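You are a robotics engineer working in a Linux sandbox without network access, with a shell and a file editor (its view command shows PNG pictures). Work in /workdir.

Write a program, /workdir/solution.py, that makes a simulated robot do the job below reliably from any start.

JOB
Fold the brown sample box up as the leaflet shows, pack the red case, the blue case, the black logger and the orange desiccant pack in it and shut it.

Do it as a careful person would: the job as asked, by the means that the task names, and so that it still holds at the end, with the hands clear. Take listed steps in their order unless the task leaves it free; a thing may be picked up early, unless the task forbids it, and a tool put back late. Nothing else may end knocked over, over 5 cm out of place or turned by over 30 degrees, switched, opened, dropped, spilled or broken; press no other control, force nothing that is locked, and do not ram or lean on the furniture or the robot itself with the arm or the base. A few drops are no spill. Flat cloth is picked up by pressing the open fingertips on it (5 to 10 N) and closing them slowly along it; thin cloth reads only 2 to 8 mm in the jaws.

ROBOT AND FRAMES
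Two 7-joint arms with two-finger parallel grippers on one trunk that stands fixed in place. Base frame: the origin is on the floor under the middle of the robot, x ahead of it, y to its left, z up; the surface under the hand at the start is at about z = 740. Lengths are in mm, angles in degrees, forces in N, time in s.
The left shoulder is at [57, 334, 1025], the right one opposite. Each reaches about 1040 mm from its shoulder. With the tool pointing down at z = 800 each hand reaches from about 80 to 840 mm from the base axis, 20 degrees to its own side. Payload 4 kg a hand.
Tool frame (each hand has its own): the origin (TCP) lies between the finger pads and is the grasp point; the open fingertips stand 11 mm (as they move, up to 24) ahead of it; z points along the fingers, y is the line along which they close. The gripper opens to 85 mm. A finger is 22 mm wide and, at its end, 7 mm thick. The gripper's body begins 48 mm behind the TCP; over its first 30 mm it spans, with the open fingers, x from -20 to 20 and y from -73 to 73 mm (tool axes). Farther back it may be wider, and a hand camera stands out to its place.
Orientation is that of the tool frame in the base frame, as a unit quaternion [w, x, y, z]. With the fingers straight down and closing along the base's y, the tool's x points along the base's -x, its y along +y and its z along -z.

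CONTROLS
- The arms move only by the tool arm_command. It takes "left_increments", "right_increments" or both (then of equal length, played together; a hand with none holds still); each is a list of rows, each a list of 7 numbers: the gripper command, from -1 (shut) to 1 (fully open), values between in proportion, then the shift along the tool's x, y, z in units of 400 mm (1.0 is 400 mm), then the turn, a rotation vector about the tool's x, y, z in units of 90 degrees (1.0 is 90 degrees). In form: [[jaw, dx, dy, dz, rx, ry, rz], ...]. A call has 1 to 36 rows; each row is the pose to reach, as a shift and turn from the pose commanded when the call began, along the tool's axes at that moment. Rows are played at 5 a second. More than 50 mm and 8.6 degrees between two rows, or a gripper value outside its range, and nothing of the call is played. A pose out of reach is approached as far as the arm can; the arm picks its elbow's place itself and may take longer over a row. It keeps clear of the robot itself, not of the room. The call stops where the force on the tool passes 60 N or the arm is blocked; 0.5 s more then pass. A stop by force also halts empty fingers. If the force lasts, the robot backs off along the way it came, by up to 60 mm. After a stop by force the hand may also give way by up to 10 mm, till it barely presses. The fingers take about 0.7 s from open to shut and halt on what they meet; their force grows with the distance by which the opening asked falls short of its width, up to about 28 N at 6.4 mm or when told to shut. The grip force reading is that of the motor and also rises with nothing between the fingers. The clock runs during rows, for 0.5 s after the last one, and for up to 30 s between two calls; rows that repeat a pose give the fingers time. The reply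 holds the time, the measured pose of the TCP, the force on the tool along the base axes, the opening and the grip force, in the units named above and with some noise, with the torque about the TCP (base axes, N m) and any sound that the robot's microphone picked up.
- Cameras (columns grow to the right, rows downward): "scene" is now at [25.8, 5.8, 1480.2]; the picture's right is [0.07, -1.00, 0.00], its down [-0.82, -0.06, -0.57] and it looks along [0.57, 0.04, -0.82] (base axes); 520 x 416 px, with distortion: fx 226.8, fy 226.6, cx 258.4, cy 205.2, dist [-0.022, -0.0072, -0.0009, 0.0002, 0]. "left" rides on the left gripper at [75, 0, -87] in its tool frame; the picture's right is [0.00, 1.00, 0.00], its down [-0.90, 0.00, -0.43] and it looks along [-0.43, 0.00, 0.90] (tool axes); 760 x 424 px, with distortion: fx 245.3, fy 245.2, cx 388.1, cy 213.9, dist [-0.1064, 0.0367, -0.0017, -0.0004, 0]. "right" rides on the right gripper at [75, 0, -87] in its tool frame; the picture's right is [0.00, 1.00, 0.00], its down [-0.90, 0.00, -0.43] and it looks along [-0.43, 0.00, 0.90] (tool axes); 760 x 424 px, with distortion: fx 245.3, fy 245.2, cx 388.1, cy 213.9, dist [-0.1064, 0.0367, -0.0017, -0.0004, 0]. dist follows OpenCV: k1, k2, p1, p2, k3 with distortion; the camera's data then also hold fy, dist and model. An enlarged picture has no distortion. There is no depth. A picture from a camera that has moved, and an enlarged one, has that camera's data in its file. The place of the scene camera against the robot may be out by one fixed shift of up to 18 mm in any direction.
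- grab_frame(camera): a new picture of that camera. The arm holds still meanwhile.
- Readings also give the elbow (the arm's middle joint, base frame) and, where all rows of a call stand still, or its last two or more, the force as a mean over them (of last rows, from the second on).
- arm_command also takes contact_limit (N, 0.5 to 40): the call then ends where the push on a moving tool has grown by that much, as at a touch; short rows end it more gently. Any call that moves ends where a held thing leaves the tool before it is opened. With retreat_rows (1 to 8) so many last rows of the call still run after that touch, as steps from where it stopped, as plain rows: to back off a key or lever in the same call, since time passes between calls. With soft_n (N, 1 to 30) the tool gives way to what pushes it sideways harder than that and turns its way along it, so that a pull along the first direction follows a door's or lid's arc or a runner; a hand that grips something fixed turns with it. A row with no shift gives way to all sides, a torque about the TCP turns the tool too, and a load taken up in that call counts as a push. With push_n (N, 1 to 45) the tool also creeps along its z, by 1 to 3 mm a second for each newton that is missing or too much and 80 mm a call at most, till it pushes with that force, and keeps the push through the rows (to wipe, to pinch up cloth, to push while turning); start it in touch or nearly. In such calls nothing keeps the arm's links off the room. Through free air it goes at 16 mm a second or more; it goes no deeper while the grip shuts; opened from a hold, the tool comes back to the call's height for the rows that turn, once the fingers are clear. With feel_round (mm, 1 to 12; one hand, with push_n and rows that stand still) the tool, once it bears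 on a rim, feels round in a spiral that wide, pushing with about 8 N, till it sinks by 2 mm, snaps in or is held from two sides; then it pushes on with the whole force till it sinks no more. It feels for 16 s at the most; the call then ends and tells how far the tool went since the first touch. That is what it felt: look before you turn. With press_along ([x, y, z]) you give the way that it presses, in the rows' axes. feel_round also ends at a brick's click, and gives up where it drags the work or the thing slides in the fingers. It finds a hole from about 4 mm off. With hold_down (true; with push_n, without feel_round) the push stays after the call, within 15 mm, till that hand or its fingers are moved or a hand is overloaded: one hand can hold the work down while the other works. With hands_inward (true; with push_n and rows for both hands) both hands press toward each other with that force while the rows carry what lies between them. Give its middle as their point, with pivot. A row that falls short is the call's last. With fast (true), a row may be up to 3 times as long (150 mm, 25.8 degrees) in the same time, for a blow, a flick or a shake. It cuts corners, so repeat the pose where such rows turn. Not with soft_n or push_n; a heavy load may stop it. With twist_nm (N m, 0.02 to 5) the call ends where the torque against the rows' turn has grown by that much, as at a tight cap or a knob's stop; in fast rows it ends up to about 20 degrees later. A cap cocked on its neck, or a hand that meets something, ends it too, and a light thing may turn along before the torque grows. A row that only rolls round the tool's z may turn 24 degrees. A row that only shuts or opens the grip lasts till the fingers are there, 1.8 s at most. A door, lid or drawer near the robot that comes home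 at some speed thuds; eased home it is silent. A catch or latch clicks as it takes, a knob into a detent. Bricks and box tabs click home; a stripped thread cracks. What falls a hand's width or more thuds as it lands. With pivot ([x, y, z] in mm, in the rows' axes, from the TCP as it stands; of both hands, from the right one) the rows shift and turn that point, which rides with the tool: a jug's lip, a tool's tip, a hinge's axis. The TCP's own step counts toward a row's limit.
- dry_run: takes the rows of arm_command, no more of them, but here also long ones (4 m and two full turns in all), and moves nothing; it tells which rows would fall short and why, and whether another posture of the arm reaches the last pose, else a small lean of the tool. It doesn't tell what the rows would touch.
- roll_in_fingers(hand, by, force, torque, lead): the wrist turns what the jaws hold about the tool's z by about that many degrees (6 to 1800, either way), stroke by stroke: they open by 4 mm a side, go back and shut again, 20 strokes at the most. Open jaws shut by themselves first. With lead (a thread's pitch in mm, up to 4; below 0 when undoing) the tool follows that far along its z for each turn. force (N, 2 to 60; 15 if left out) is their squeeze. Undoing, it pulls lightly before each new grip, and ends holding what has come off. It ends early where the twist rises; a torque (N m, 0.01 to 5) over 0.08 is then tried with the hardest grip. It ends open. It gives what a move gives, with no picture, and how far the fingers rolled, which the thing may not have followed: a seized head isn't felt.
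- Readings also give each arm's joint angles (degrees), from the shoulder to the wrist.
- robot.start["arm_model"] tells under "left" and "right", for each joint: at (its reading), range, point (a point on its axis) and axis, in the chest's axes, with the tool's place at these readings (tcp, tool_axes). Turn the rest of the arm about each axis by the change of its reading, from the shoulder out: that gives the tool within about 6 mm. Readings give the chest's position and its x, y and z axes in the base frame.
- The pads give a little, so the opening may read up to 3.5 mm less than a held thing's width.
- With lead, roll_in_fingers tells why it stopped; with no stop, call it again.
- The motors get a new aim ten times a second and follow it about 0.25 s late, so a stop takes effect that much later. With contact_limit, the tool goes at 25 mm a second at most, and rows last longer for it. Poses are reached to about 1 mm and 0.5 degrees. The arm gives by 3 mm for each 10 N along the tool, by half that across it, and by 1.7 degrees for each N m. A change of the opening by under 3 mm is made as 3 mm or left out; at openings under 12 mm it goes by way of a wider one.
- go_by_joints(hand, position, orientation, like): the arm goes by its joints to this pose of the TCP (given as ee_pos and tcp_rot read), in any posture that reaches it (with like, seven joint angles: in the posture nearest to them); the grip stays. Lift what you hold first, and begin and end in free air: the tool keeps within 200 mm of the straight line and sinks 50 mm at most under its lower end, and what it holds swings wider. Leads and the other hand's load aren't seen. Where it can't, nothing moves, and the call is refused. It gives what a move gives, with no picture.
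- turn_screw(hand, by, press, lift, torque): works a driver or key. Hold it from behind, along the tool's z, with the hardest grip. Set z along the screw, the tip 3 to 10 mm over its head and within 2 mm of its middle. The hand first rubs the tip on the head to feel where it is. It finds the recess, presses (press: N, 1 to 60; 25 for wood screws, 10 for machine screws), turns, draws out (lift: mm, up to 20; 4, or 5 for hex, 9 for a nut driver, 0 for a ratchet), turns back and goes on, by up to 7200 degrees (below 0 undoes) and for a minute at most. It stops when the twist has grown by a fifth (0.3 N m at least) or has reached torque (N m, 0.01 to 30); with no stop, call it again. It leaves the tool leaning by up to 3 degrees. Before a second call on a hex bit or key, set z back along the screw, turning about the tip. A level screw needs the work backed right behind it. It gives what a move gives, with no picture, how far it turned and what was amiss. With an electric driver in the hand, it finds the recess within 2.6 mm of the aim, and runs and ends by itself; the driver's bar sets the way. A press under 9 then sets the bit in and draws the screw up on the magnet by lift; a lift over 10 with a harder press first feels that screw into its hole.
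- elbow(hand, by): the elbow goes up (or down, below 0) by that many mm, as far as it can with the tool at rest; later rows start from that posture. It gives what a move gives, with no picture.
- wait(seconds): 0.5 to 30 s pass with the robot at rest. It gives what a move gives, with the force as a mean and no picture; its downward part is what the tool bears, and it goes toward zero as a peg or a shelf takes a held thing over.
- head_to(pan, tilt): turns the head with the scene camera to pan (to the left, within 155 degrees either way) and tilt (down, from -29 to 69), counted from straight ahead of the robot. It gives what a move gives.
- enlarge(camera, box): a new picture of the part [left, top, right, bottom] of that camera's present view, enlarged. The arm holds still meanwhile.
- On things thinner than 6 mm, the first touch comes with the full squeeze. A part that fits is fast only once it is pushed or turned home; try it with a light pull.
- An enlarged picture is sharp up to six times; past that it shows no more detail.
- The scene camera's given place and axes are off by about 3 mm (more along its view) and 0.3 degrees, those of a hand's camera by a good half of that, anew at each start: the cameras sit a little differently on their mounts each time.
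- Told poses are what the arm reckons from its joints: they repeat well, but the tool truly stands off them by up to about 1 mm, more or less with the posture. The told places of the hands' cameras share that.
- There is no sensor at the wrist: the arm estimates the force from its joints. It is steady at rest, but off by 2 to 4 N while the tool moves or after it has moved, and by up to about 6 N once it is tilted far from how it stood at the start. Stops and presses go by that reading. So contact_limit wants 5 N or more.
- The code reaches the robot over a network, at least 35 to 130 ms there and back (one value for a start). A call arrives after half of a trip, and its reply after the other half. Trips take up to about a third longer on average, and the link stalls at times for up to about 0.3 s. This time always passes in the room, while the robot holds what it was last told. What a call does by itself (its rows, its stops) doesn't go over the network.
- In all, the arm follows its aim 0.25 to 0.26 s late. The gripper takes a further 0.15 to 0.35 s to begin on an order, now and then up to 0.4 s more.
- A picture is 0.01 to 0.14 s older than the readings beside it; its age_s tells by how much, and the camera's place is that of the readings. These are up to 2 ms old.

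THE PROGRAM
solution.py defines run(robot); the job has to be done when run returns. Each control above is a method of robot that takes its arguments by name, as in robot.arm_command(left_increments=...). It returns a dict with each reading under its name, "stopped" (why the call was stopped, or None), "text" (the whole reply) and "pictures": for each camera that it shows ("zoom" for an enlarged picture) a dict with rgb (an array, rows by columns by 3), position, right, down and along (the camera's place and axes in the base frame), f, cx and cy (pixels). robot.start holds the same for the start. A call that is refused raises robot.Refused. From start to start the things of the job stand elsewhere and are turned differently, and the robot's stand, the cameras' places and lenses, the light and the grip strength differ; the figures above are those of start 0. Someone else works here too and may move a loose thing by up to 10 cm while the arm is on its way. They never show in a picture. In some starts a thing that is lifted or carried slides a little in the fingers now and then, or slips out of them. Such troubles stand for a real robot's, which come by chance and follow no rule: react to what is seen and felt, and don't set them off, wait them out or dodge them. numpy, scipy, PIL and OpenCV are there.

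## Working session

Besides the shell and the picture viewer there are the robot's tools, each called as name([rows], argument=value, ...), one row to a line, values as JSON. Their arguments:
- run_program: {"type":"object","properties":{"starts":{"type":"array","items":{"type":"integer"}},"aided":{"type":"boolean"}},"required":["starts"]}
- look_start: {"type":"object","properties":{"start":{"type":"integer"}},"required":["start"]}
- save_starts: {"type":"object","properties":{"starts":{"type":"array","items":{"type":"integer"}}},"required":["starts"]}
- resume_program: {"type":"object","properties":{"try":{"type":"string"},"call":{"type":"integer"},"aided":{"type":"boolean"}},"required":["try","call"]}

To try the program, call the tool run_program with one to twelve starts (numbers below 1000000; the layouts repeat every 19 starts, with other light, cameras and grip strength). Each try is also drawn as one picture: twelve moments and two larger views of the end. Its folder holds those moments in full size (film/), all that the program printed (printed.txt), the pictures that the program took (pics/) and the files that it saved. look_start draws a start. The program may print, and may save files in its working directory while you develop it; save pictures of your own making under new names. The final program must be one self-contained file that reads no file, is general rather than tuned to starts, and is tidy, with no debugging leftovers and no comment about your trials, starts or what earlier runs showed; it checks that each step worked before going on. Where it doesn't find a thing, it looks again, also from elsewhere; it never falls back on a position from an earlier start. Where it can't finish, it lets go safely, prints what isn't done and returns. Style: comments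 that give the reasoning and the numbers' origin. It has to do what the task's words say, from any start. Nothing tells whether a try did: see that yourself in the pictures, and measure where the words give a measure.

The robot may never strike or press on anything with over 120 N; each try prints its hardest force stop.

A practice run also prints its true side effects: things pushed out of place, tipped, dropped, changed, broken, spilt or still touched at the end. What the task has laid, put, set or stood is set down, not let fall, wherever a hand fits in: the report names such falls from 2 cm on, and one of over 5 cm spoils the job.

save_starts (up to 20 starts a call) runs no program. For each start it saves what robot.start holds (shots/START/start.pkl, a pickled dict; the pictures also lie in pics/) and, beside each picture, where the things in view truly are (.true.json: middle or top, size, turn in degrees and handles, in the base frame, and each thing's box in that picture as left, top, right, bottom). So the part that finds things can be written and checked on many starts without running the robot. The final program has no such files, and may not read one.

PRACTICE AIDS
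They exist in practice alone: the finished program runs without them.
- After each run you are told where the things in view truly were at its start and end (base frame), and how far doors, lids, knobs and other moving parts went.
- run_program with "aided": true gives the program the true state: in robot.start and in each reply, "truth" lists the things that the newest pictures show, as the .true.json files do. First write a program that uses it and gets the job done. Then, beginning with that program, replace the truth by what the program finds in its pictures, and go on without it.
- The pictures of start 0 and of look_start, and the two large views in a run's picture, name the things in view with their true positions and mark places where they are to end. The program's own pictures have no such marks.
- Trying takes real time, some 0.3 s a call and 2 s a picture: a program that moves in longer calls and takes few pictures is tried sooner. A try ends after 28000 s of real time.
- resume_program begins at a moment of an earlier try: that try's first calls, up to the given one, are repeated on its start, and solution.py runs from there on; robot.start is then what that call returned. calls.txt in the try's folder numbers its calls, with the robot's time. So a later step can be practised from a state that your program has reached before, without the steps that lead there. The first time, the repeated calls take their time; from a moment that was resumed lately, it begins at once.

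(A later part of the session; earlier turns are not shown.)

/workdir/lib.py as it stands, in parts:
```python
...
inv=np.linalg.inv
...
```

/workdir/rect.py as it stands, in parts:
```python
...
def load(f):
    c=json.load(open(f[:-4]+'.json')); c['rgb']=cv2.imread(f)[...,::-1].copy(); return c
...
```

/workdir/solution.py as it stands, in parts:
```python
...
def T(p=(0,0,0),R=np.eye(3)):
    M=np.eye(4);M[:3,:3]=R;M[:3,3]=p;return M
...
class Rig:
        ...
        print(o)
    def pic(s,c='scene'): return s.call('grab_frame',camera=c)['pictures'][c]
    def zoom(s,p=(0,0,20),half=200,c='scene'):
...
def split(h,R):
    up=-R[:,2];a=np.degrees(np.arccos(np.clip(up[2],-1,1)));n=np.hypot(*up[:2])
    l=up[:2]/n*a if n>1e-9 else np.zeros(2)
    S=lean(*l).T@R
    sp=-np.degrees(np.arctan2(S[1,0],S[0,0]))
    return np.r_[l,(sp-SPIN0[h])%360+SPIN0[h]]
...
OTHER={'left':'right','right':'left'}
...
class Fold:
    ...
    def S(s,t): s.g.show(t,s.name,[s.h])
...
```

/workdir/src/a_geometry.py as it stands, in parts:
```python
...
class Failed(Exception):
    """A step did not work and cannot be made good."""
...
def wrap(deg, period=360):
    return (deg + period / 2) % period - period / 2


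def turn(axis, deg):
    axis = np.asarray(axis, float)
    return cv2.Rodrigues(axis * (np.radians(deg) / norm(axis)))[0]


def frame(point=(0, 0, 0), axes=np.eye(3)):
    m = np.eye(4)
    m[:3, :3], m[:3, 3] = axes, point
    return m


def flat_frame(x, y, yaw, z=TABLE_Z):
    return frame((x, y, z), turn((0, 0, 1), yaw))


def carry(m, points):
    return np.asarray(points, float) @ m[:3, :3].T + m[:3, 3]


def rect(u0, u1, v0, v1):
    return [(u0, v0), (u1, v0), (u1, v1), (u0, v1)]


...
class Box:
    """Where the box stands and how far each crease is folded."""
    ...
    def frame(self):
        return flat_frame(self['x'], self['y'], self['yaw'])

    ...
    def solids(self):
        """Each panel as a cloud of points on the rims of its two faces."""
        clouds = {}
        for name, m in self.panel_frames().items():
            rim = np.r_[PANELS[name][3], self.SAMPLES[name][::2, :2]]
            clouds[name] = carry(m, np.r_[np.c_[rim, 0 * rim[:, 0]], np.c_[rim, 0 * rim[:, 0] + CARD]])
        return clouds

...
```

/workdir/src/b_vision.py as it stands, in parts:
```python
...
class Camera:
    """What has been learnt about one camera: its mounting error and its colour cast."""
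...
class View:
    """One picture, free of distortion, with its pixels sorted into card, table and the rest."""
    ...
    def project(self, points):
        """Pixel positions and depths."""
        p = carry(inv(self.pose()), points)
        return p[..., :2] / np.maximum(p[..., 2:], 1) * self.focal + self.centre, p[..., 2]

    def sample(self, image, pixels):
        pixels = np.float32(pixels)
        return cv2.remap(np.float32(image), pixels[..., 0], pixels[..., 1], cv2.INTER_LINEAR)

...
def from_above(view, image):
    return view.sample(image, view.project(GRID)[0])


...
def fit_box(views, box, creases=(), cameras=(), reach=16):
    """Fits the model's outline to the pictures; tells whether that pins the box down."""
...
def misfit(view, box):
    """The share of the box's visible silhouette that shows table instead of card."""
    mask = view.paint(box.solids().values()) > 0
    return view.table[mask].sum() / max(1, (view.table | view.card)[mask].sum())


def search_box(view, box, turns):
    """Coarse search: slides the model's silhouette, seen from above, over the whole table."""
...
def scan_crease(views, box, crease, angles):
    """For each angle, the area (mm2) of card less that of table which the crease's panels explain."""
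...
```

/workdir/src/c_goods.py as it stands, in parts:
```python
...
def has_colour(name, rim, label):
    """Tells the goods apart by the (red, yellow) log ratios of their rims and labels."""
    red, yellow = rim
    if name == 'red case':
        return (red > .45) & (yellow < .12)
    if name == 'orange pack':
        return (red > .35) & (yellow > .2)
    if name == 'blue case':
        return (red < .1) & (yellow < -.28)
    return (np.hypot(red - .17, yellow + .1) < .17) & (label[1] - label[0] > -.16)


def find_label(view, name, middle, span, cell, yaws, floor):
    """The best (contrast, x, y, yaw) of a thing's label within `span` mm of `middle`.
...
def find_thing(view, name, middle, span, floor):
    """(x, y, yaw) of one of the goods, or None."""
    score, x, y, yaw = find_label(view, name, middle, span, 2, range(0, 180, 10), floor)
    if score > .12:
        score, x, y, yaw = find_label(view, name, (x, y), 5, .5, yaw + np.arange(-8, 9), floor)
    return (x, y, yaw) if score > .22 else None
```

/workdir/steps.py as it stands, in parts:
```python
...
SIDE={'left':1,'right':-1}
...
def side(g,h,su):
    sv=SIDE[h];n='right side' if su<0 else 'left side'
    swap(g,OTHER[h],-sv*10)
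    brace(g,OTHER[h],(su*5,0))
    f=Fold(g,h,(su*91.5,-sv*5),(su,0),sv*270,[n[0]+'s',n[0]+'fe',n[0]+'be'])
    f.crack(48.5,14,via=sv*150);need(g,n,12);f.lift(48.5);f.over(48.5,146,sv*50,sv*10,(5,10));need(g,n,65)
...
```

```bash
cd /workdir && cat > t5.py <<'E'
import pickle,glob,json,time
exec(open('src/a_geometry.py').read()+open('src/b_vision.py').read()+open('src/c_goods.py').read())
np.set_printoptions(suppress=True,precision=2,linewidth=200)
for f in sorted(glob.glob('runs/035*/D.pkl')):
    D=pickle.load(open(f,'rb'));C={'scene':Camera(12,.3),'left':Camera(1.7,.17),'right':Camera(1.7,.17)}
    sc=View(D['scene'][0],C['scene']);b=Box();b['x'],b['y']=460,-120;search_box(sc,b,range(0,360,5))
    V={k:View(D[k][0],C[c]) for k,c in(('box','scene'),('left','left'),('right','right'))};fit_box(V.values(),b,cameras=C.values(),reach=25)
    for k,c in(('over','left'),('goods','scene')):
        v=View(D[k][0],C[c]);t=D['scene'][1]['black logger'];r=find_label(v,'blue case',(560,130),330,2,range(0,180,10),746);r=find_label(v,'blue case',r[1:3],5,.5,r[3]+np.arange(-8,9),746)
        off=np.array(r[1:3])-D['scene'][1]['blue case']['centre'][:2]
        M=flat_frame(*(t['centre'][:2]+off),t['yaw'],763);o=k
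        for d in(-2,2):
            L,W=27+d,11.3+d
            px=v.project(carry(M,[[(x,y,0) for x in(-L,L) for y in np.linspace(-8,8,5)]+[(x,y,0) for y in(-W,W) for x in np.linspace(-20,20,9)]]))[0]
            o+=f' {np.array([v.sample(i,px).mean() for i in(v.red,v.yellow,np.log(v.rgb[...,1]+6))])}'
        print(o)
E
python3 t5.py
```

```text
over [ 0.17 -0.02  5.29] [ 0.21 -0.08  4.68]
goods [ 0.13 -0.01  5.42] [ 0.15 -0.1   4.27]
over [ 0.17 -0.01  5.33] [ 0.21 -0.09  4.56]
goods [ 0.15 -0.01  5.36] [ 0.15 -0.11  4.1 ]
over [0.13 0.02 5.09] [ 0.18 -0.08  4.06]
goods [0.13 0.02 5.25] [ 0.16 -0.06  4.01]
```

```bash
cd /workdir/src && python3 - <<'E'
s=open('c_goods.py').read()
s=s.replace("return (np.hypot(red - .17, yellow + .1) < .17) & (label[1] - label[0] > -.16)","return (np.hypot(red - .17, yellow + .1) < .17) & (np.hypot(label[0] - .16, label[1]) < .11)")
s=s.replace("score > .12","score > .2").replace("score > .22","score > .3")
open('c_goods.py','w').write(s)
E
cat > d_motion.py <<'E'
# ---------------------------------------------------------------- the arms
SHOULDER = {hand: np.array([58, 334 * SIDE[hand], 1025]) for hand in HANDS}
TIP = 24.0          # shut fingertips stand this far ahead of the TCP
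WRIST = 334.0       # and this far ahead of the wrist's middle
# Spins run upward from here, so that a swing never meets the end of joint 7.
LEAST_SPIN = {'left': -50, 'right': -320}


def lean(along_u, along_v, spin):
    """Tool axes: fingers down, spun about the vertical, then the wrist leant over.

    At spin 0 the jaws close along v and the camera is on the robot's side.
    """
    tilt = np.hypot(along_u, along_v)
    over = turn((-along_v, along_u, 0), tilt) if tilt > 1e-9 else np.eye(3)
    return over @ turn((0, 0, 1), spin) @ np.diag([-1., 1, -1])


def lean_of(hand, axes):
    """The inverse of lean()."""
    up = -axes[:, 2]
    over = up[:2] / (norm(up[:2]) + 1e-12) * np.degrees(np.arccos(np.clip(up[2], -1, 1)))
    upright = lean(*over, 0).T @ axes
    spin = -np.degrees(np.arctan2(upright[1, 0], upright[0, 0]))
    return np.r_[over, (spin - LEAST_SPIN[hand]) % 360 + LEAST_SPIN[hand]]


def swing(hand, start, end):
    """Poses from one to another that spin the way round which the wrist allows."""
    a, b = lean_of(hand, start[:3, :3]), lean_of(hand, end[:3, :3])
    shares = np.linspace(0, 1, int(np.abs(b - a).max() / 30) + 2)[1:]
    return [frame(start[:3, 3] + (end - start)[:3, 3] * s, lean(*(a + (b - a) * s))) for s in shares]


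def tip_ahead(opening):
    """How far the fingertips stand ahead of the TCP; they swing on 57.5 mm links."""
    return TIP - 57.5 * (.995 - np.sqrt(1 - ((opening / 2 - 5.8) / 57.5) ** 2))


def raised(pose, height):
    """The pose, lifted if need be to this height of the TCP over the table."""
    return frame((*pose[:2, 3], max(pose[2, 3], TABLE_Z + height)), pose[:3, :3])


class Arms:
    """Plays paths of TCP poses, given in the base frame."""

    def __init__(self, robot):
        self.robot, self.state = robot, robot.start
        self.aim = {hand: self.pose(hand) for hand in HANDS}
        self.jaws = {hand: self.opening(hand) for hand in HANDS}
        self.heard = ''

    def call(self, control, **arguments):
        try:
            reply = getattr(self.robot, control)(**arguments)
        except self.robot.Refused as refusal:
            raise Failed(f'{control} was refused: {refusal}') from None
        if 'left_ee_pos' in reply:
            self.state = reply
        self.heard += reply['text']
        return reply

    def pose(self, hand):
        w, x, y, z = self.state[hand + '_tcp_rot']
        return frame(self.state[hand + '_ee_pos'], Rotation.from_quat([x, y, z, w]).as_matrix())

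    def opening(self, hand):
        return self.state[hand + '_opening']

    def force(self, hand):
        return np.array(self.state[hand + '_wrist_force'])

    def wait(self, seconds):
        self.call('wait', seconds=seconds)

    def rows(self, hand, path, step):
        """The path cut into rows of at most `step` mm and 8 degrees."""
        rows = []
        for a, b in zip([self.aim[hand]] + path, path):
            twist = Rotation.from_matrix(a[:3, :3].T @ b[:3, :3]).as_rotvec()
            n = int(np.ceil(max(norm((b - a)[:3, 3]) / step, np.degrees(norm(twist)) / 8, 1) - 1e-6))
            rows += [frame(a[:3, 3] + (b - a)[:3, 3] * s, a[:3, :3] @ cv2.Rodrigues(twist * s)[0])
                     for s in np.linspace(0, 1, n + 1)[1:]]
        return rows

    def move(self, hand, path, step=45, jaws=None, **options):
        """Moves one hand along a path.  Returns why it stopped short at a touch, or None."""
        path = [path] if isinstance(path, np.ndarray) else list(path)
        if jaws is not None:
            self.jaws[hand] = jaws
        grip = float(np.clip(self.jaws[hand] / 42.5 - 1, -1, 1))
        while path:
            path = self.rows(hand, path, step)
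            increments = []
            for row in path[:36]:
                change = inv(self.aim[hand]) @ row
                twist = Rotation.from_matrix(change[:3, :3]).as_rotvec(degrees=True)
                if norm(twist) > 165:        # beyond half a turn a rotation vector flips
                    break
                increments.append([grip, *(change[:3, 3] / 400).tolist(), *(twist / 90).tolist()])
            reply = self.call('arm_command', **{hand + '_increments': increments}, **options)
            played, path = path[:len(increments)], path[len(increments):]
            reset = reply['stopped'] or 'commanded pose is now the measured' in reply['text']
            self.aim[hand] = self.pose(hand) if reset else played[-1]
            if reply['stopped'] and 'left the tool' in reply['stopped']:
                # Card springing out of the jaws also ends a call; go on from the nearest row.
                gaps = [norm((row - self.aim[hand])[:3, 3]) for row in played]
                path = played[int(np.argmin(gaps)):] + path
            elif reply['stopped']:
                if 'contact_limit' in options:
                    return reply['stopped']
                raise Failed(f'the {hand} hand was stopped: {reply["stopped"]}')
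            elif reset and not path and norm((played[-1] - self.aim[hand])[:3, 3]) > 12:
                raise Failed(f'the {hand} hand cannot reach its aim')
        return None

    def grip(self, hand, jaws):
        self.move(hand, [self.aim[hand]] * 3, jaws=jaws)

    def rise(self, hand, height):
        """Straight up, to at least this height of the TCP over the table."""
        clear = raised(self.aim[hand], max(height, self.pose(hand)[2, 3] - TABLE_Z))
        if clear[2, 3] > self.aim[hand][2, 3] + 1:
            self.move(hand, clear)

    def by_joints(self, hand, pose, like):
        x, y, z, w = Rotation.from_matrix(pose[:3, :3]).as_quat().tolist()
        self.call('go_by_joints', hand=hand, position=pose[:3, 3].tolist(),
                  orientation=[w, x, y, z], like=like)
        self.aim[hand] = self.pose(hand)


E
grep -h "out of reach\|left the tool\|heard\|itself\|guard" ../runs/0[12]*/printed.txt ../runs/03*/printed.txt | cut -c1-260 | sed 's/[0-9.]\+/N/g' | sort | uniq -c | sort -rn | head -12
```

```text
      5    ! N ['stopped in row N (left hand): the held thing left the tool; the commanded pose is now the measured one']
      4    ! N ['right hand out of reach, approached as far as the arm can: row N (row N: joint N at its end (N is at the shoulder); short by N mm and N degrees)']
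      2 out of reach
      2    ! N ['right hand out of reach, approached as far as the arm can: row N (row N: the arm would meet the other arm; short by N mm and N degrees)']
      2    ! N ['left hand out of reach, approached as far as the arm can: row N (row N: the arm would meet the other arm; short by N mm and N degrees)']
      2    ! N ['left hand out of reach, approached as far as the arm can: row N (row N: joint N at its end (N is at the shoulder); short by N mm and N degrees)']
      1    ! N ['stops so far: N, the hardest at N N', 'stopped in row N (right hand): the held thing left the tool; the commanded pose is now the measured one']
      1    ! N ['stops so far: N, the hardest at N N', 'stopped in row N (left hand): the held thing left the tool; the commanded pose is now the measured one']
      1    ! N ['stopped in row N (right hand): the held thing left the tool; the commanded pose is now the measured one']
      1    ! N ['stopped in row N (left hand): the held thing left the tool; ']
      1    ! N ['right hand out of reach, approached as far as the arm can: row N (row N: joint N, N at its end (N is at the shoulder); short by N mm and N degrees)']
      1    ! N ['right hand out of reach, approached as far as the arm can: row N (row N: joint N, N at its end (N is at the shoulder); short by N mm and N degrees)', 'stops so far: N, the hardest at N N']
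```

```bash
cd /workdir/src && cat > e_bench.py <<'E'
# ---------------------------------------------------------------- work at the table
class Bench:
    """The robot at its table: looking for the box, moving about it, holding and sliding it."""

    def __init__(self, robot):
        self.arms = Arms(robot)
        self.box = Box()
        self.cameras = {'scene': Camera(12, .3), 'left': Camera(1.7, .17), 'right': Camera(1.7, .17)}
        self.overview = None        # the scene camera's whole picture
        self.room = None            # for each cell of GRID, mm to the nearest obstacle
        self.table_edge = None      # x of the table's near edge
        self.holder = None          # (hand, v) of the fingertip that pins the box down
        self.idle_force = None      # what that hand read just before it touched

    # Poses and readings in the box frame.

    def tip(self, point, axes, at=(0, 0, TIP)):
        """The TCP pose that puts the tool's point `at` on `point`."""
        return self.box.frame() @ frame(point, axes) @ frame(-np.array(at, float))

    def tip_now(self, hand, at=(0, 0, TIP)):
        return carry(inv(self.box.frame()) @ self.arms.pose(hand), at)

    def force(self, hand):
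        return self.arms.force(hand) @ self.box.frame()[:3, :3]

    def touch(self, point, normal, axes):
        """The pose in which the rim of the shut fingertips meets a surface at `point`."""
        normal = np.array(normal, float)
        return self.tip(point + normal * (np.abs(normal @ axes[:, :2]) @ (10, 6)), axes)

    # Looking.

    def view(self, camera):
        return View(self.arms.call('grab_frame', camera=camera)['pictures'][camera], self.cameras[camera])

    def zoom(self, points, margin):
        """An enlarged scene picture of these points."""
        pixels, depth = self.overview.project(points)
        margin = margin * self.overview.focal[0] / depth.mean()
        size = self.overview.shape[::-1]
        low = np.clip(pixels.min(0) - margin, 0, np.subtract(size, 40))
        high = np.clip(pixels.max(0) + margin, low + 40, size)
        reply = self.arms.call('enlarge', camera='scene', box=[int(v) for v in (*low, *high)])
        return View(reply['pictures']['zoom'], self.cameras['scene'])

    def zoom_box(self):
        return self.zoom(np.concatenate(list(self.box.solids().values())), 45)

    def look(self, hands=HANDS, **expected):
        """Measures the box's place, and the creases named (name=expected angle) afresh."""
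        box = self.box
        expected = {name.replace('_', ' '): angle for name, angle in expected.items()}
        box.values.update(expected)
        before = dict(box.values)
        spread = {name: 10 if name in expected else 3 for name in list(PANELS)[1:]
                  if name in expected or abs(box[name]) > 4}
        views = [self.zoom_box()] + [self.view(hand) for hand in hands]
        for lost in range(3):
            if lost:
                # Someone has moved the box, or the arms hide it: search the whole table.
                if lost == 2:
                    self.clear_view()
                    views = views[:1]
                box.values.update(before)
                search_box(self.view('scene'), box, range(-45, 46, 5))
                views[0] = self.zoom_box()
            fitted = fit_box(views, box, spread)
            if fitted and expected:
                for name, angle in expected.items():
                    box[name] = self.best_angle(views, name, angle)
                fitted = fit_box(views, box, spread, reach=10)
            if fitted and misfit(views[0], box) < .08:
                return
        raise Failed('the box cannot be made out')

    def best_angle(self, views, crease, expected):
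        """Of the angles that explain the pictures about equally well, the nearest to the expected."""
        angles = np.arange(-30 if 'ear' in crease else 0, 125, 5.)
        scores = scan_crease(views, self.box, crease, angles)
        return angles[np.argmax(scores - 3 * np.abs(angles - expected))]

    def clear_view(self):
        """Both hands go where they hide nothing of the table from the scene camera."""
        self.let_go()
        self.arms.by_joints('left', frame((400, 340, 1050), lean(0, 0, 270)), [0, 5, 0, 100, 0, 75, -90])
        self.arms.by_joints('right', frame((360, -500, 1050), lean(0, 0, -270)), [-30, 5, 0, 100, 0, 75, -60])

    def survey(self):
        """Finds the blank, learns the cameras' errors from it and maps the free table."""
        self.clear_view()
        box = self.box
        for pan in (-8, -30, 15):
            self.arms.call('head_to', pan=pan, tilt=60)
            self.overview = self.view('scene')
            box['x'], box['y'] = 460, -120
            if search_box(self.overview, box, range(-180, 180, 5)) > 90000:     # the blank has 125000 mm2
                break
        else:
            raise Failed('the blank is not to be seen')
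        for _ in range(3):
            if self.calibrate():
                break
            self.clear_view()
            search_box(self.view('scene'), box, range(-45, 46, 5))
        else:
            raise Failed("the blank's outline does not fit the pictures")
        self.map_table()

    def calibrate(self):
        """Each hand pictures its end of the blank twice, half a turn apart, so its errors cancel."""
        views = [self.zoom_box()]
        middle = carry(self.box.frame(), (0, -65, 0))
        for spin in (90, 270):
            for hand in HANDS:
                place = (max(middle[0], 420), middle[1] + SIDE[hand] * 160, TABLE_Z + 250)
                self.go(hand, frame(place, lean(0, SIDE[hand] * 8, SIDE[hand] * spin)), 0)
            views += [self.view(hand) for hand in HANDS]
        return fit_box(views, self.box, cameras=self.cameras.values(), reach=30)

    def map_table(self):
        """Distances to the leaflet, the goods' board and all else that is neither table nor blank."""
        view = self.overview
        table = from_above(view, view.table) > .5
        free = np.uint8(table | (from_above(view, view.card) > .5))
        ahead = (GRID[0, :, 1] > -420) & (GRID[0, :, 1] < 20)
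        first = np.argmax(cv2.erode(np.uint8(table), np.ones((3, 3)))[:, ahead], 0)
        edge = int(np.percentile(first, 20))       # the blank may hide much of the edge
        self.table_edge = GRID[edge, 0, 0]
        free[:edge + 3] = 1
        free = cv2.morphologyEx(free, cv2.MORPH_CLOSE, np.ones((3, 3)))
        parts = cv2.connectedComponents(free, connectivity=4)[1]
        self.room = cv2.distanceTransform(np.uint8(parts == parts[0, 0]), cv2.DIST_L2, 5) * CELL

    def room_at(self, x, y):
        row, col = (np.clip(np.int32(np.round((c - start) / CELL)), 0, n - 1)
                    for c, start, n in zip((x, y), GRID[0, 0], GRID.shape))
        return self.room[row, col]

    # Moving about.

    def go(self, hand, pose, jaws=None, height=110, via=None):
        """Up, across and down to a pose; `via` is a v along which to pass the other hand."""
        self.arms.rise(hand, height)
        ends = [self.arms.aim[hand], raised(pose, height)]
        if via is not None:
            across = self.box.frame()[:3, 1]
            ends = [frame(m[:3, 3] + across * (via - carry(inv(self.box.frame()), m[:3, 3])[1]), m[:3, :3])
                    for m in ends]
        self.arms.move(hand, [ends[0], *swing(hand, *ends), raised(pose, height), pose], jaws=jaws)

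    def park(self, hand, v=230, height=130):
        """Out of the other hand's way, with the camera on the box."""
        self.go(hand, self.tip((0, SIDE[hand] * v, 190), lean(0, SIDE[hand] * 25, SIDE[hand] * 270)),
                height=height)

    def press(self, hand, pose, newtons):
        """From 15 mm above `pose`, down until the hand presses that hard (the arm gives 1 to 2 N/mm)."""
        self.idle_force = self.force(hand)
        depth = 4
        for _ in range(5):
            self.arms.move(hand, frame((0, 0, -depth)) @ pose, 6)
            felt = (self.force(hand) - self.idle_force)[2]
            if felt > newtons - 3:
                return
            give = self.arms.pose(hand)[2, 3] - self.arms.aim[hand][2, 3]
            depth += np.clip((newtons - felt) * give / max(felt, 3), 2, 16)
        raise Failed('the fingertip finds nothing to press on')

    def hold(self, hand, v, tilt=20, height=110):
        """Pins the card at (0, v) with one fingertip, leaning away from the other hand.

        27 N at a friction of 0.33 on the table and 0.8 on the pad outlast a 14 N push.
        """
        axes = lean(0, SIDE[hand] * tilt, SIDE[hand] * 270)
        if self.holder and self.holder[0] == OTHER[hand]:
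            self.park(OTHER[hand])
            self.holder = None
        for _ in range(4):
            if self.holder == (hand, v) and norm(self.tip_now(hand)[:2] - (0, v)) < 14:
                return
            self.holder = None
            self.go(hand, self.tip((0, v, 70), axes), 0, height)
            self.look([hand])
            if norm(self.tip_now(hand)[:2] - (0, v)) < 14:
                self.arms.move(hand, self.tip((0, v, 15), axes))
                self.press(hand, self.tip((0, v, 0), axes), 27)
                self.holder = hand, v
                self.look([hand])
        raise Failed('the box will not stay under the finger')

    def brace(self, against):
        """The holding finger leans 5 N into the push to come, so that it does not give way."""
        hand = self.holder[0]
        for _ in range(3):
            miss = np.r_[5 * np.array(against), -27] + self.force(hand) - self.idle_force
            if np.abs(miss).max() < 2:
                break
            shift = self.box.frame()[:3, :3] @ (miss * (1, 1, .5)).clip(-10, 10)
            self.arms.move(hand, frame(shift) @ self.arms.aim[hand], 4)

    def let_go(self):
        for hand in HANDS:
            if self.arms.opening(hand) > 1.5:
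                self.arms.grip(hand, min(85, self.arms.opening(hand) + 12))
            self.arms.rise(hand, 230)
        self.holder = None

    def best_place(self, hand_poses, spots):
        """Where the box should stand, square to the robot, for the work to come.

        The arms work well with the wrist 285 to 700 mm from the shoulder, the `spots` need
        free table, and the base must lie on the table with 15 mm to spare.
        """
        x, y = np.meshgrid(np.arange(300., 540, 4), np.arange(-330., -70, 4))
        cost = np.hypot(x - self.box['x'], y - self.box['y']) / 100
        cost += ((self.table_edge + 107 - x).clip(0) / 3) ** 2
        for hand, point, tilt in hand_poses:
            wrist = point - WRIST * lean(*tilt, 0)[:, 2] + (0, 0, TABLE_Z) - SHOULDER[hand]
            span = np.sqrt((x + wrist[0]) ** 2 + (y + wrist[1]) ** 2 + wrist[2] ** 2)
            cost += ((285 - span).clip(0) / 8) ** 2 + ((span - 700).clip(0) / 6) ** 2
        for u, v in spots:
            room = self.room_at(x + u, y + v)
            cost += ((16 - room).clip(0) / 4) ** 2 + 30 * (room == 0)
        best = np.argmin(cost)
        return x.flat[best], y.flat[best]

    def slide(self, hand_poses, spots):
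        """Slides the box to its best place under two fingertips, 60 mm apart, pressing 12 N."""
        x, y = self.best_place(hand_poses, spots)
        axes, at = lean(0, 0, -270), (0, 0, tip_ahead(60))
        for _ in range(5):
            if np.hypot(self.box['x'] - x, self.box['y'] - y) < 8 and abs(wrap(self.box['yaw'])) < 3:
                return
            self.holder = None
            self.park('left', 330)
            self.go('right', self.tip((0, -15, 70), axes, at), 60)
            self.look(['right'])
            if norm(self.tip_now('right', at)[:2] - (0, -15)) < 14:
                self.arms.move('right', self.tip((0, -15, 15), axes, at))
                self.press('right', self.tip((0, -15, 0), axes, at), 12)
                grasp = inv(self.box.frame()) @ self.arms.aim['right']
                start = self.box['x'], self.box['y'], wrap(self.box['yaw'])
                self.arms.move('right', [flat_frame(*p) @ grasp for p in np.linspace(start, (x, y, 0), 13)], 10)
                self.box['x'], self.box['y'], self.box['yaw'] = x, y, 0
                self.arms.rise('right', 110)
                self.park('right')
                self.look(['right'])
        raise Failed('the box cannot be slid into reach')


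E
cat > f_fold.py <<'E'
class Crease:
    """One hand working at one crease of the box.

    Places are given as x (outward from the crease), z (up) and t (along it).  `slant` leans
    the wrist along the crease, to keep it in reach or clear of the other hand.
    """

    def __init__(self, bench, hand, point, out, spin, length, slant=0):
        self.bench, self.arms, self.hand = bench, bench.arms, hand
        self.point, self.out = np.r_[point, 0.], np.r_[out, 0.]
        self.along = np.abs(self.out[[1, 0, 2]])
        self.spin, self.length, self.slant = spin, length, slant

    def move(self, path, step=6, **options):
        self.arms.move(self.hand, path, step, **options)

    def finger(self, x, z, tilt=10, t=0, slant=None, jaws=0):
        """The pose that puts the edge of the fingertip which faces the crease at (x, z, t)."""
        slant = self.slant if slant is None else slant
        axes = lean(*(self.out * tilt + self.along * slant)[:2], self.spin)
        at = (0, -(7 + jaws / 2) * np.sign(axes[:, 1] @ self.out), tip_ahead(jaws) if jaws else TIP)
        return self.bench.tip(self.point + self.out * x + self.along * t + (0, 0, z), axes, at)

    def pinch(self, angle, radius, tilt, gap, out=0):
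        """The pose for jaws on a raised lip, `gap` mm from its crease, when the panels between
        that crease (`radius` mm out) and this one stand at `angle`."""
        x = radius * cos(angle) + gap * sin(tilt) + out
        z = CARD / 2 + radius * sin(angle) + gap * cos(tilt)
        return self.bench.tip(self.point + self.out * x + (0, 0, z), lean(*self.out[:2] * tilt, self.spin))

    def crack(self, top=55, via=None):
        """Gets a flat panel off the table; tells whether the pad kept hold of it.

        No finger fits under 3 mm of card, so the outer finger's pad, leaning back 14 degrees,
        presses 14 N on the cut edge and rides up on an arc, taking the edge along by friction.
        """
        bench, hand, length = self.bench, self.hand, self.length
        axes = (turn(self.along * (1, -1, 0), -self.slant) @ lean(*self.out[:2] * 14, self.spin))
        at = (0, 11 * np.sign(axes[:, 1] @ self.out), tip_ahead(22))
        corner = 7 * abs(sin(self.slant))          # a slanted pad reaches lower with one corner

        def pad(x, z):
            return bench.tip(self.point + self.out * x + (0, 0, z + corner), axes, at)

        def pad_now():
            p = bench.tip_now(hand, at) - self.point
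            return p @ self.out, p[2] - corner

        bench.go(hand, pad(length + 8, 12), 22, via=via)
        idle = bench.force(hand) @ self.out
        self.move(pad(length + 7, -.5))
        squeeze = 4
        for i in range(5):
            self.move(pad(length - squeeze, -.5 + .7 * min(i, 2)), 2)
            felt = bench.force(hand) @ self.out - idle
            if felt > 13 or i == 4:
                break
            squeeze += min(7, (14 - felt) * .6)
        edge = pad_now()[0]
        if felt > 8:
            # The aim stays as far inside the edge's arc as the arm gave way under the push.
            radius = 2 * length - squeeze - edge - .5
            self.move([pad(edge - length + radius * cos(a), radius * sin(a))
                       for a in np.linspace(0, top, 11)[1:]], 2)
            felt = bench.force(hand) @ self.out - idle
            self.arms.wait(5)
        x, z = pad_now()
        self.move([pad(x + 6, z + 6), pad(length + 14, max(z, 25) + 12)])
        return felt > 5

    def lift(self, start=20):
        """The shut fingertips go under the raised edge and stand the panel up."""
        length = self.length
        self.move([self.finger(length + 14, length)] * 3, 10, jaws=0)
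        self.move([self.finger(length + 8, length * sin(start) - 7)]
                  + [self.finger(length * cos(a) - 4, length * sin(a) - 7) for a in np.linspace(start, 90, 12)])

    def overfold(self, peak, t=0, slant=None, deeper=0):
        """Card springs back to about 0.6 of the angle at which it was held for 8 s."""
        slant = self.slant if slant is None else slant
        radius = self.length - 6

        def pose(angle, down=0):
            share = min(1, (angle - 85) / 15)
            return self.finger(radius * cos(angle) + .15 * down, CARD / 2 + radius * sin(angle) - down,
                               t=t * share, slant=self.slant + (slant - self.slant) * share)

        self.move([pose(a) for a in np.linspace(min(95, peak), peak, 10)])
        if deeper:
            self.move(pose(peak, deeper), 3)
        self.arms.wait(8)
        self.move([pose(a) for a in np.linspace(peak, min(100, peak), 5)]
                  + [self.finger(25, radius + 3, t=t, slant=slant),
                     self.finger(30, self.length + 20, t=t, slant=slant)], 8)


# What the work at the tray, and that at the lid, asks of the box's place: the most awkward
# hand poses (hand, fingertip, lean) and the spots that card, fingers or grippers sweep.
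TRAY_WORK = ([('left', (0, 10, 0), (0, 20)), ('left', (155, 108, 90), (15, 15)),
              ('left', (0, 70, 110), (0, 0)), ('right', (-145, -105, 13), (0, -40))],
             [(205, 30), (205, -30), (190, 110), (190, -110), (127, -261), (70, -322), (-70, -322),
              (0, 226), (86, 186), (-86, 186)])
LID_WORK = ([('left', (0, -225, 90), (0, 20)), ('left', (37, -31, 80), (0, 0)),
             ('right', (-135, -215, 0), (-14, -42))],
            [(200, -215), (0, -360), (93, 90), (0, 90), (-93, 90)])


class Folder(Bench):
    """The leaflet's steps."""

    def until(self, what, done, action, tries=3):
        """Repeats an action until a measurement says that it has worked."""
        for _ in range(tries):
            if done():
                return
            try:
                action()
            except Failed as trouble:
                print(f'{what}: {trouble}')
                self.recover()
        if not done():
            raise Failed(f'{what} did not work')

    def recover(self):
        self.let_go()
        self.box.lid_down = False
        for hand in HANDS:
            self.park(hand, height=230)
        self.look()

    def measure(self, name, expected):
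        self.look(**{name: expected})

    def fold_side(self, end):
        name, hand = f'{END[end]} side', 'left' if end < 0 else 'right'
        sign = SIDE[hand]
        # Near the robot the wrist also leans left, away from the right shoulder.
        crease = Crease(self, hand, (91.5 * end, -5 * sign), (end, 0), 270 * sign, 48.5, 15 * (end < 0))

        def fold():
            self.hold(OTHER[hand], -10 * sign)
            self.brace((end, 0))
            if self.box[name] < 15:
                raised_up = crease.crack(via=150 * sign)
                self.measure(name, 24 * raised_up)
            if self.box[name] >= 15:
                crease.lift()
                crease.overfold(146, 50 * sign, 15 * sign if end < 0 else 10 * sign, deeper=10)
                # At 146 degrees the ears meet the blank and are bent back a little.
                self.look(**{name: 87, f'{END[end]} front ear': -15, f'{END[end]} back ear': -15})

        self.until(f'folding the {name}', lambda: self.box[name] > 76, fold, 4)

    def fold_ear(self, end, way):
        """A fingertip sweeps the ear about its upright crease, to 148 degrees so that it rests at 86."""
        name = f'{END[end]} {"front" if way > 0 else "back"} ear'
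        hand = 'left' if way > 0 else 'right'
        tilt = 15 if end > 0 else 30 if way > 0 else 40     # near the robot, lean clear of the shoulder

        def pose(angle, gap=0, z=13 if tilt > 30 else 9):
            out = np.array([-end * sin(angle), way * cos(angle), 0])
            face = np.array([end * cos(angle), way * sin(angle), 0])
            off = CARD / 2 + np.abs(face[:2]) @ (7, 10) + gap
            axes = lean(15 * (face[0] if end > 0 else max(face[0], 0)), way * tilt, 270 * way)
            return self.tip((93 * end, 78.3 * way, z) + out * (44 if way > 0 else 40) + face * off, axes)

        def fold():
            self.hold(*(('right', -35, 36) if way > 0 else ('left', 10)))
            self.go(hand, pose(-15, 36), 0, via=150 * way)
            self.arms.move(hand, [pose(a) for a in np.linspace(-15, 148, 12)], 6)
            self.arms.wait(8)
            self.arms.move(hand, [pose(a) for a in np.linspace(148, 70, 5)] + [pose(70, 5, 75)], 8)
            self.measure(name, 86)

        self.until(f'folding the {name}', lambda: self.box[name] > 72, fold)

    def raise_front(self):
        """The left hand takes the inner wall and with it stands the front wall up."""
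        self.hold('right', -35, 36)
        self.brace((0, 1))
        lip = Crease(self, 'left', (0, 133), (0, 1), 0, 50.3)
        wall = Crease(self, 'left', (0, 81.5), (0, 1), 0, 48)
        if self.box['inner wall'] + self.box['wall top'] < 15:
            raised_up = lip.crack(62)
            self.measure('inner wall', 24 * raised_up)
        if self.box['inner wall'] + self.box['wall top'] < 15:
            return
        # Sliding in from outside, the lower finger lifts the lip to lie between the pads.
        wall.move([wall.pinch(0, 55, 30, 60, 30), wall.pinch(0, 55, 30, 22, 30)], 10, jaws=40)
        wall.move(wall.pinch(0, 55, 30, 22))
        self.arms.grip('left', 0)
        if not 1.5 < self.arms.opening('left') < 7:
            raise Failed('the jaws missed the inner wall')
        wall.move([wall.pinch(a, 55, 30 - a / 3, 22) for a in np.linspace(0, 90, 16)[1:]])
        self.arms.wait(6)
        wall.move([wall.pinch(a, 55, 25, 22) for a in (75, 60)])
        self.arms.grip('left', 30)
        wall.move([wall.pinch(60, 55, 25, 72), wall.pinch(60, 55, 10, 72, 50)], 10)
        self.look(front_wall=50, wall_top=10, inner_wall=20)

    def lock_front(self):
        """Rolls the inner wall over the ears and presses its tabs into their slots."""
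        self.hold('right', -35, 36)
        wall = Crease(self, 'left', (0, 81.5), (0, 1), 0, 48)
        # With the jaws 46 mm open the inner finger rolls the lip over the wall's top, 53 mm up,
        # and the outer finger comes down outside the wall and keeps it upright.
        self.go('left', wall.finger(75, 62, jaws=46), 46)
        wall.move([wall.finger(88 * cos(a), 88 * sin(a), jaws=46) for a in np.linspace(50, 90, 6)])
        wall.move([wall.finger(38 * cos(a), 53 + 38 * sin(a), max(0, (180 - a) / 9), jaws=46)
                   for a in np.linspace(95, 200, 22)], 5)
        # Then the jaws close on both walls, the outer pad staying on the outside at v = 83.5.
        for jaws, z in ((38, 38), (33, 31), (28, 25), (22, 20), (15, 17), (11, 15)):
            wall.move(self.tip((0, 83.5 - jaws / 2, z), lean(0, 0, 0), (0, 0, tip_ahead(jaws))), 3, jaws=jaws)
        # The left hand now holds the box, and the right one presses on the wall's top.
        self.holder, self.arms.heard = None, ''
        axes, back = lean(22, -28, -270), lean(0, -36, -270)
        self.arms.move('right', [self.tip((0, -35, 30), back), self.tip((0, -35, 80), back),
                                 self.tip((65, 0, 80), axes), self.tip((65, 78, 75), axes)])
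        self.look(['right'], front_wall=90, wall_top=90, inner_wall=85)
        for z in (55, 45, 35):          # the tabs click at 20 to 25 N; z = 35 gives 35 to 40 N
            self.arms.move('right', self.tip((65, 78, z), axes), 3)
        self.arms.move('right', self.tip((65, 78, 75), axes), 5)
        wall.move([self.tip((0, 78, 15), lean(0, 0, 0))] * 3, 3, jaws=30)
        self.arms.rise('left', 130)
        self.park('right')
        self.park('left')
        self.clicked = 'click' in self.arms.heard
        self.look(front_wall=90, wall_top=92, inner_wall=88)

    def front_locked(self):
        box = self.box
        return box['front wall'] > 80 and box['front wall'] + box['wall top'] + box['inner wall'] > 250

    def raise_back(self):
        """The right hand takes the flap and with it creases the back wall; then the lid is laid flat."""
        lip = Crease(self, 'right', (0, -282.5), (0, -1), -180, 39.5)
        wall = Crease(self, 'right', (0, -81.5), (0, -1), -180, 48.5)
        self.hold('left', -225, height=130)
        self.brace((0, -1))
        if self.box['flap'] < 15:
            raised_up = lip.crack(via=-380)
            self.measure('flap', 24 * raised_up)
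        if self.box['flap'] < 15:
            return
        wall.move([wall.pinch(0, 201, 30, 60, 30), wall.pinch(0, 201, 30, 21, 28)], 10, jaws=32)
        wall.move(wall.pinch(0, 201, 30, 21))
        wall.move([wall.pinch(0, 201, 30, 19)] * 2, jaws=0)
        if not 1.5 < self.arms.opening('right') < 7:
            raise Failed('the jaws missed the flap')
        self.box['flap'] = 60
        self.hold('left', 10, 22)
        arc = [wall.pinch(a, 201, 30 - a / 3, 19) for a in np.linspace(0, 90, 16)]
        wall.move(arc[1:], 15)
        self.arms.wait(6)
        # Held flat again, a crease would lose its set.  So the tray is let go and tips up
        # by 32 degrees while the lid is laid down for its own creases.
        self.holder = None
        axes = lean(0, 22, 270)
        self.arms.move('left', [self.tip((0, 10, 90), axes), self.tip((0, 120, 220), axes)], 20)
        wall.move(arc[-2::-1], 15)
        self.box.lid_down, self.box['back wall'] = True, 32
        self.hold('left', -210, height=220)
        self.arms.grip('right', 26)
        wall.move(wall.pinch(0, 201, 30, 60, 10), 10)
        self.look(back_wall=32, flap=32)

    def hold_lid(self):
        if not self.box.lid_down:
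            raise Failed('the lid is no longer pinned down')

    def fold_flap(self):
        """The flap is folded to only 55 degrees: its spring against the inner wall keeps the lid shut."""
        self.hold_lid()
        crease = Crease(self, 'right', (0, -282.5), (0, -1), -180, 39.5)
        crease.lift(30)
        crease.overfold(96)
        self.measure('flap', 55)

    def fold_wing(self, end):
        name = f'{END[end]} wing'
        # The near wing lies by the right shoulder, so the wrist has to lean far out.
        crease = Crease(self, 'right', (87.5 * end, -215), (end, 0), -270, 39, -42 * (end < 0))

        def fold():
            self.hold_lid()
            self.brace((end, 0))
            if self.box[name] < 12:
                raised_up = crease.crack(via=-350)
                self.measure(name, 22 * raised_up)
            if self.box[name] >= 12:
                crease.lift()
                crease.overfold(157 if end > 0 else 150, -25, -20 if end > 0 else None)
                self.measure(name, 94)

        # Under 88 degrees a wing would land on the side wall instead of inside it.
        self.until(f'folding the {name}', lambda: self.box[name] > 86, fold, 4)

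    def release_lid(self):
        """The left hand lets the lid rise slowly, so that the tray settles and does not jump."""
        self.park('right', 380)
        axes = lean(0, 20, 270)
        self.arms.move('left', [self.tip((0, -81.5 - 128 * cos(a), 10 + 128 * sin(a)), axes)
                                for a in range(0, 61, 15)] + [self.tip((0, -100, 200), axes)], 10)
        self.holder, self.box.lid_down = None, False
        self.park('left', height=220)
        self.look(back_wall=31)

    def shut(self):
        """Raises the back wall, swings the lid over and tucks the flap in behind the front wall."""
        move, up = self.arms.move, (0, 0, 1)
        left, right = lean(0, 25, 270), lean(0, -35, -270)

        def under_lid(angle, radius):
            point = (-15, -81.5 - radius * cos(angle), CARD / 2 + radius * sin(angle))
            return self.touch(point, (0, -sin(angle), -cos(angle)), right)

        def on_lid(angle):
            normal = np.array([0, -cos(angle), sin(angle)])
            point = (-15, -81.5 + 80 * sin(angle), 50 + 80 * cos(angle)) + normal * CARD / 2
            return self.touch(point, normal, right)

        def on_flap(lid, flap, gap=0):
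            """The fingertip's edge on the flap's outside, 21 mm from its crease."""
            both = lid + flap
            point = np.array([15, -81.5 + 152.5 * sin(lid) + 21 * sin(both), 50 + 152.5 * cos(lid) + 21 * cos(both)])
            point += (CARD / 2 + gap) * np.array([0, -cos(both), sin(both)])
            return self.tip(point, lean(0, 15, 270), (-10, 0, TIP))

        def behind(gap):
            return self.touch((-15, -83 - gap, 40), (0, -1, 0), right)

        # The left hand steadies the box on the front wall's top, outside the flap's way.
        self.go('left', self.touch((45, 86, 62), up, left), 0)
        self.look(['left'])
        move('left', [self.touch((45, 86, z), up, left) for z in (62, 40)], 4)
        self.go('right', self.tip((-15, -330, 14), right), 0, 220)
        move('right', [self.tip((-15, -275, 12), right), *(under_lid(a, 185) for a in np.linspace(10, 85, 10)),
                       under_lid(85, 130), under_lid(93, 130)], 15)
        self.arms.wait(8)
        move('right', [on_lid(a) for a in np.linspace(5, 50, 10)], 8)
        move('left', [self.tip((45, 100, 70), left), self.tip((45, 125, 150), left)], 20)
        move('right', [on_lid(55), on_lid(60)], 8)
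        self.look(back_wall=90, lid=57)
        # The left finger takes the lid over by its flap; the right one becomes a stop behind the box.
        move('left', [on_flap(50, 60, 25), on_flap(60, 60, 5), on_flap(62, 62)], 10)
        move('right', [on_lid(45), self.tip((-15, -115, 100), right), behind(20)], 15)
        self.look(back_wall=90, lid=61, flap=62)
        move('right', behind(0), 8)
        # Bent to 106 degrees, the flap's edge clears the inner wall on its way down.
        move('left', [on_flap(*a) for a in ((63, 75), (64, 90), (65, 106), (72, 106), (77, 105), (80, 103))], 4)
        move('left', on_flap(80, 103, 20), 5)
        axes = lean(0, 15, 270)
        move('left', [self.tip(p, axes) for p in ((15, 100, 110), (15, 55, 110), (15, 55, 80))], 15)
        move('left', self.tip((15, 55, 53), axes), 4)       # level with the walls' tops
        self.arms.wait(8)
        move('left', self.tip((15, 55, 110), axes), 8)
        move('right', behind(25), 8)
        for hand in HANDS:
            self.park(hand)
        self.look(back_wall=88, lid=92, flap=85)


E
cat > g_pack.py <<'E'
class Packer(Folder):
    """Packing, with the left hand: the goods lie on its side."""

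    # Middles of the patches of table in which a thing is looked for.
    PATCHES = [(x, y) for y in (160, -140, -440) for x in (430, 710)]

    def __init__(self, robot):
        super().__init__(robot)
        self.seen = {}              # name: (x, y, yaw) where each of the goods was last seen
        self.carried = None

    def floor_at(self, x, y):
        u, v, _ = carry(inv(self.box.frame()), (x, y, 0))
        if abs(u) < 92 and abs(v) < 82:
            return TABLE_Z + CARD
        return BOARD_Z if self.room_at(x, y) == 0 else TABLE_Z

    def locate(self, name):
        """Finds one of the goods with the scene camera, and failing that with the left hand's."""
        last = np.array(self.seen.get(name, self.PATCHES[0])[:2])
        patches = [last] + sorted(self.PATCHES, key=lambda p: norm(p - last))
        for middle in patches:
            floor = self.floor_at(*middle)
            found = find_thing(self.zoom([(*middle, floor)], 215), name, middle, 205, floor)
            if found:
                self.seen[name] = found
                return
        for middle in patches[:5]:
            self.hover(*middle, 90, 240)
            found = find_thing(self.view('left'), name, middle, 205, self.floor_at(*middle))
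            if found:
                self.seen[name] = found
                return
        raise Failed(f'the {name} is not to be seen')

    def hover(self, x, y, spin, height=150, jaws=None):
        """The left hand goes over a place, or as near to it as it reaches at that height."""
        away = np.array([x, y]) - SHOULDER['left'][:2]
        limit = np.sqrt(695 ** 2 - (height + 25) ** 2)
        x, y = SHOULDER['left'][:2] + away * np.clip(norm(away), 260, limit) / norm(away)
        self.go('left', frame((x, y, TABLE_Z + height), lean(0, 0, spin)), jaws)

    def sight(self, name):
        """Looks closely at a thing where it was last seen; tells whether it is still there."""
        x, y, yaw = self.seen[name]
        self.hover(x, y, wrap(yaw - 135, 180) + 135, jaws=GOODS[name][1] + 14)
        found = find_thing(self.view('left'), name, (x, y), 20, self.floor_at(x, y))
        if found:
            self.seen[name] = found
        return bool(found)

    def take(self, name, axes, size):
        """Grips a thing across its side of this size, with the fingertips 3 mm over the board."""
        x, y, _ = self.seen[name]
        jaws = min(85, size + (10 if self.floor_at(x, y) == TABLE_Z + CARD else 14))
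        z = max(self.floor_at(x, y) + 3, TABLE_Z + 7) + 11 * abs(axes[2, 0])
        pose = frame((x, y, z), axes) @ frame((0, 0, -tip_ahead(size)))
        above = frame((0, 0, 30)) @ pose
        self.go('left', above, jaws, 85)
        if self.arms.move('left', pose, 4, contact_limit=8):
            self.arms.move('left', above)
            raise Failed(f'the fingers landed on something by the {name}')
        self.arms.grip('left', 0)
        if abs(self.arms.opening('left') - size + 1) > 5:
            self.arms.grip('left', jaws)
            raise Failed(f'the jaws missed the {name}')
        self.carried = name, size

    def bear(self, path):
        """Carries what the left hand holds along a path, and notices if it slips out."""
        for pose in path:
            self.arms.move('left', swing('left', self.arms.aim['left'], pose), 25)
            if self.arms.opening('left') < self.carried[1] - 8:
                name, self.carried = self.carried[0], None
                self.seen[name] = (*self.arms.pose('left')[:2, 3], 0)
                raise Failed(f'the {name} slipped out of the fingers')

    def lower(self, depth):
        """Goes down until the carried thing meets something; tells the fingertips' height then."""
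        self.arms.move('left', frame((0, 0, -depth)) @ self.arms.aim['left'], 2, contact_limit=5)
        return carry(self.arms.pose('left'), (0, 0, tip_ahead(self.carried[1])))[2]

    def release(self):
        self.arms.grip('left', min(85, self.carried[1] + 8))
        self.carried = None
        self.arms.rise('left', 90)

    def bring_near(self, name):
        """A thing out of the upright hand's reach is first moved along the table with a leaning one."""
        x, y, yaw = self.seen[name]
        away = np.array([x, y]) - SHOULDER['left'][:2]
        excess = norm(away) - np.clip(norm(away), 290, 680)
        # The wrist can lean only about the jaws' line, so they take the sides that face across the arm.
        ways = [np.array([cos(a), sin(a)]) for a in (yaw, yaw + 90)]
        k = int(abs(ways[1] @ away) > abs(ways[0] @ away))
        share = ways[k] @ away / norm(away)
        way = -ways[k] * excess / share
        tilt = np.clip(np.degrees(np.arcsin(min(1, norm(way) / WRIST))), 12, 35)
        axes = lean(*way / norm(way) * tilt, wrap(yaw + 90 * k - 135, 180) + 135)
        self.take(name, axes, GOODS[name][1 - k])
        lifted = frame((0, 0, 14)) @ self.arms.aim['left']
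        self.bear([lifted, frame((*way, 0)) @ lifted])
        self.lower(26)
        self.release()
        self.seen[name] = (x + way[0], y + way[1], yaw)

    def is_packed(self, name):
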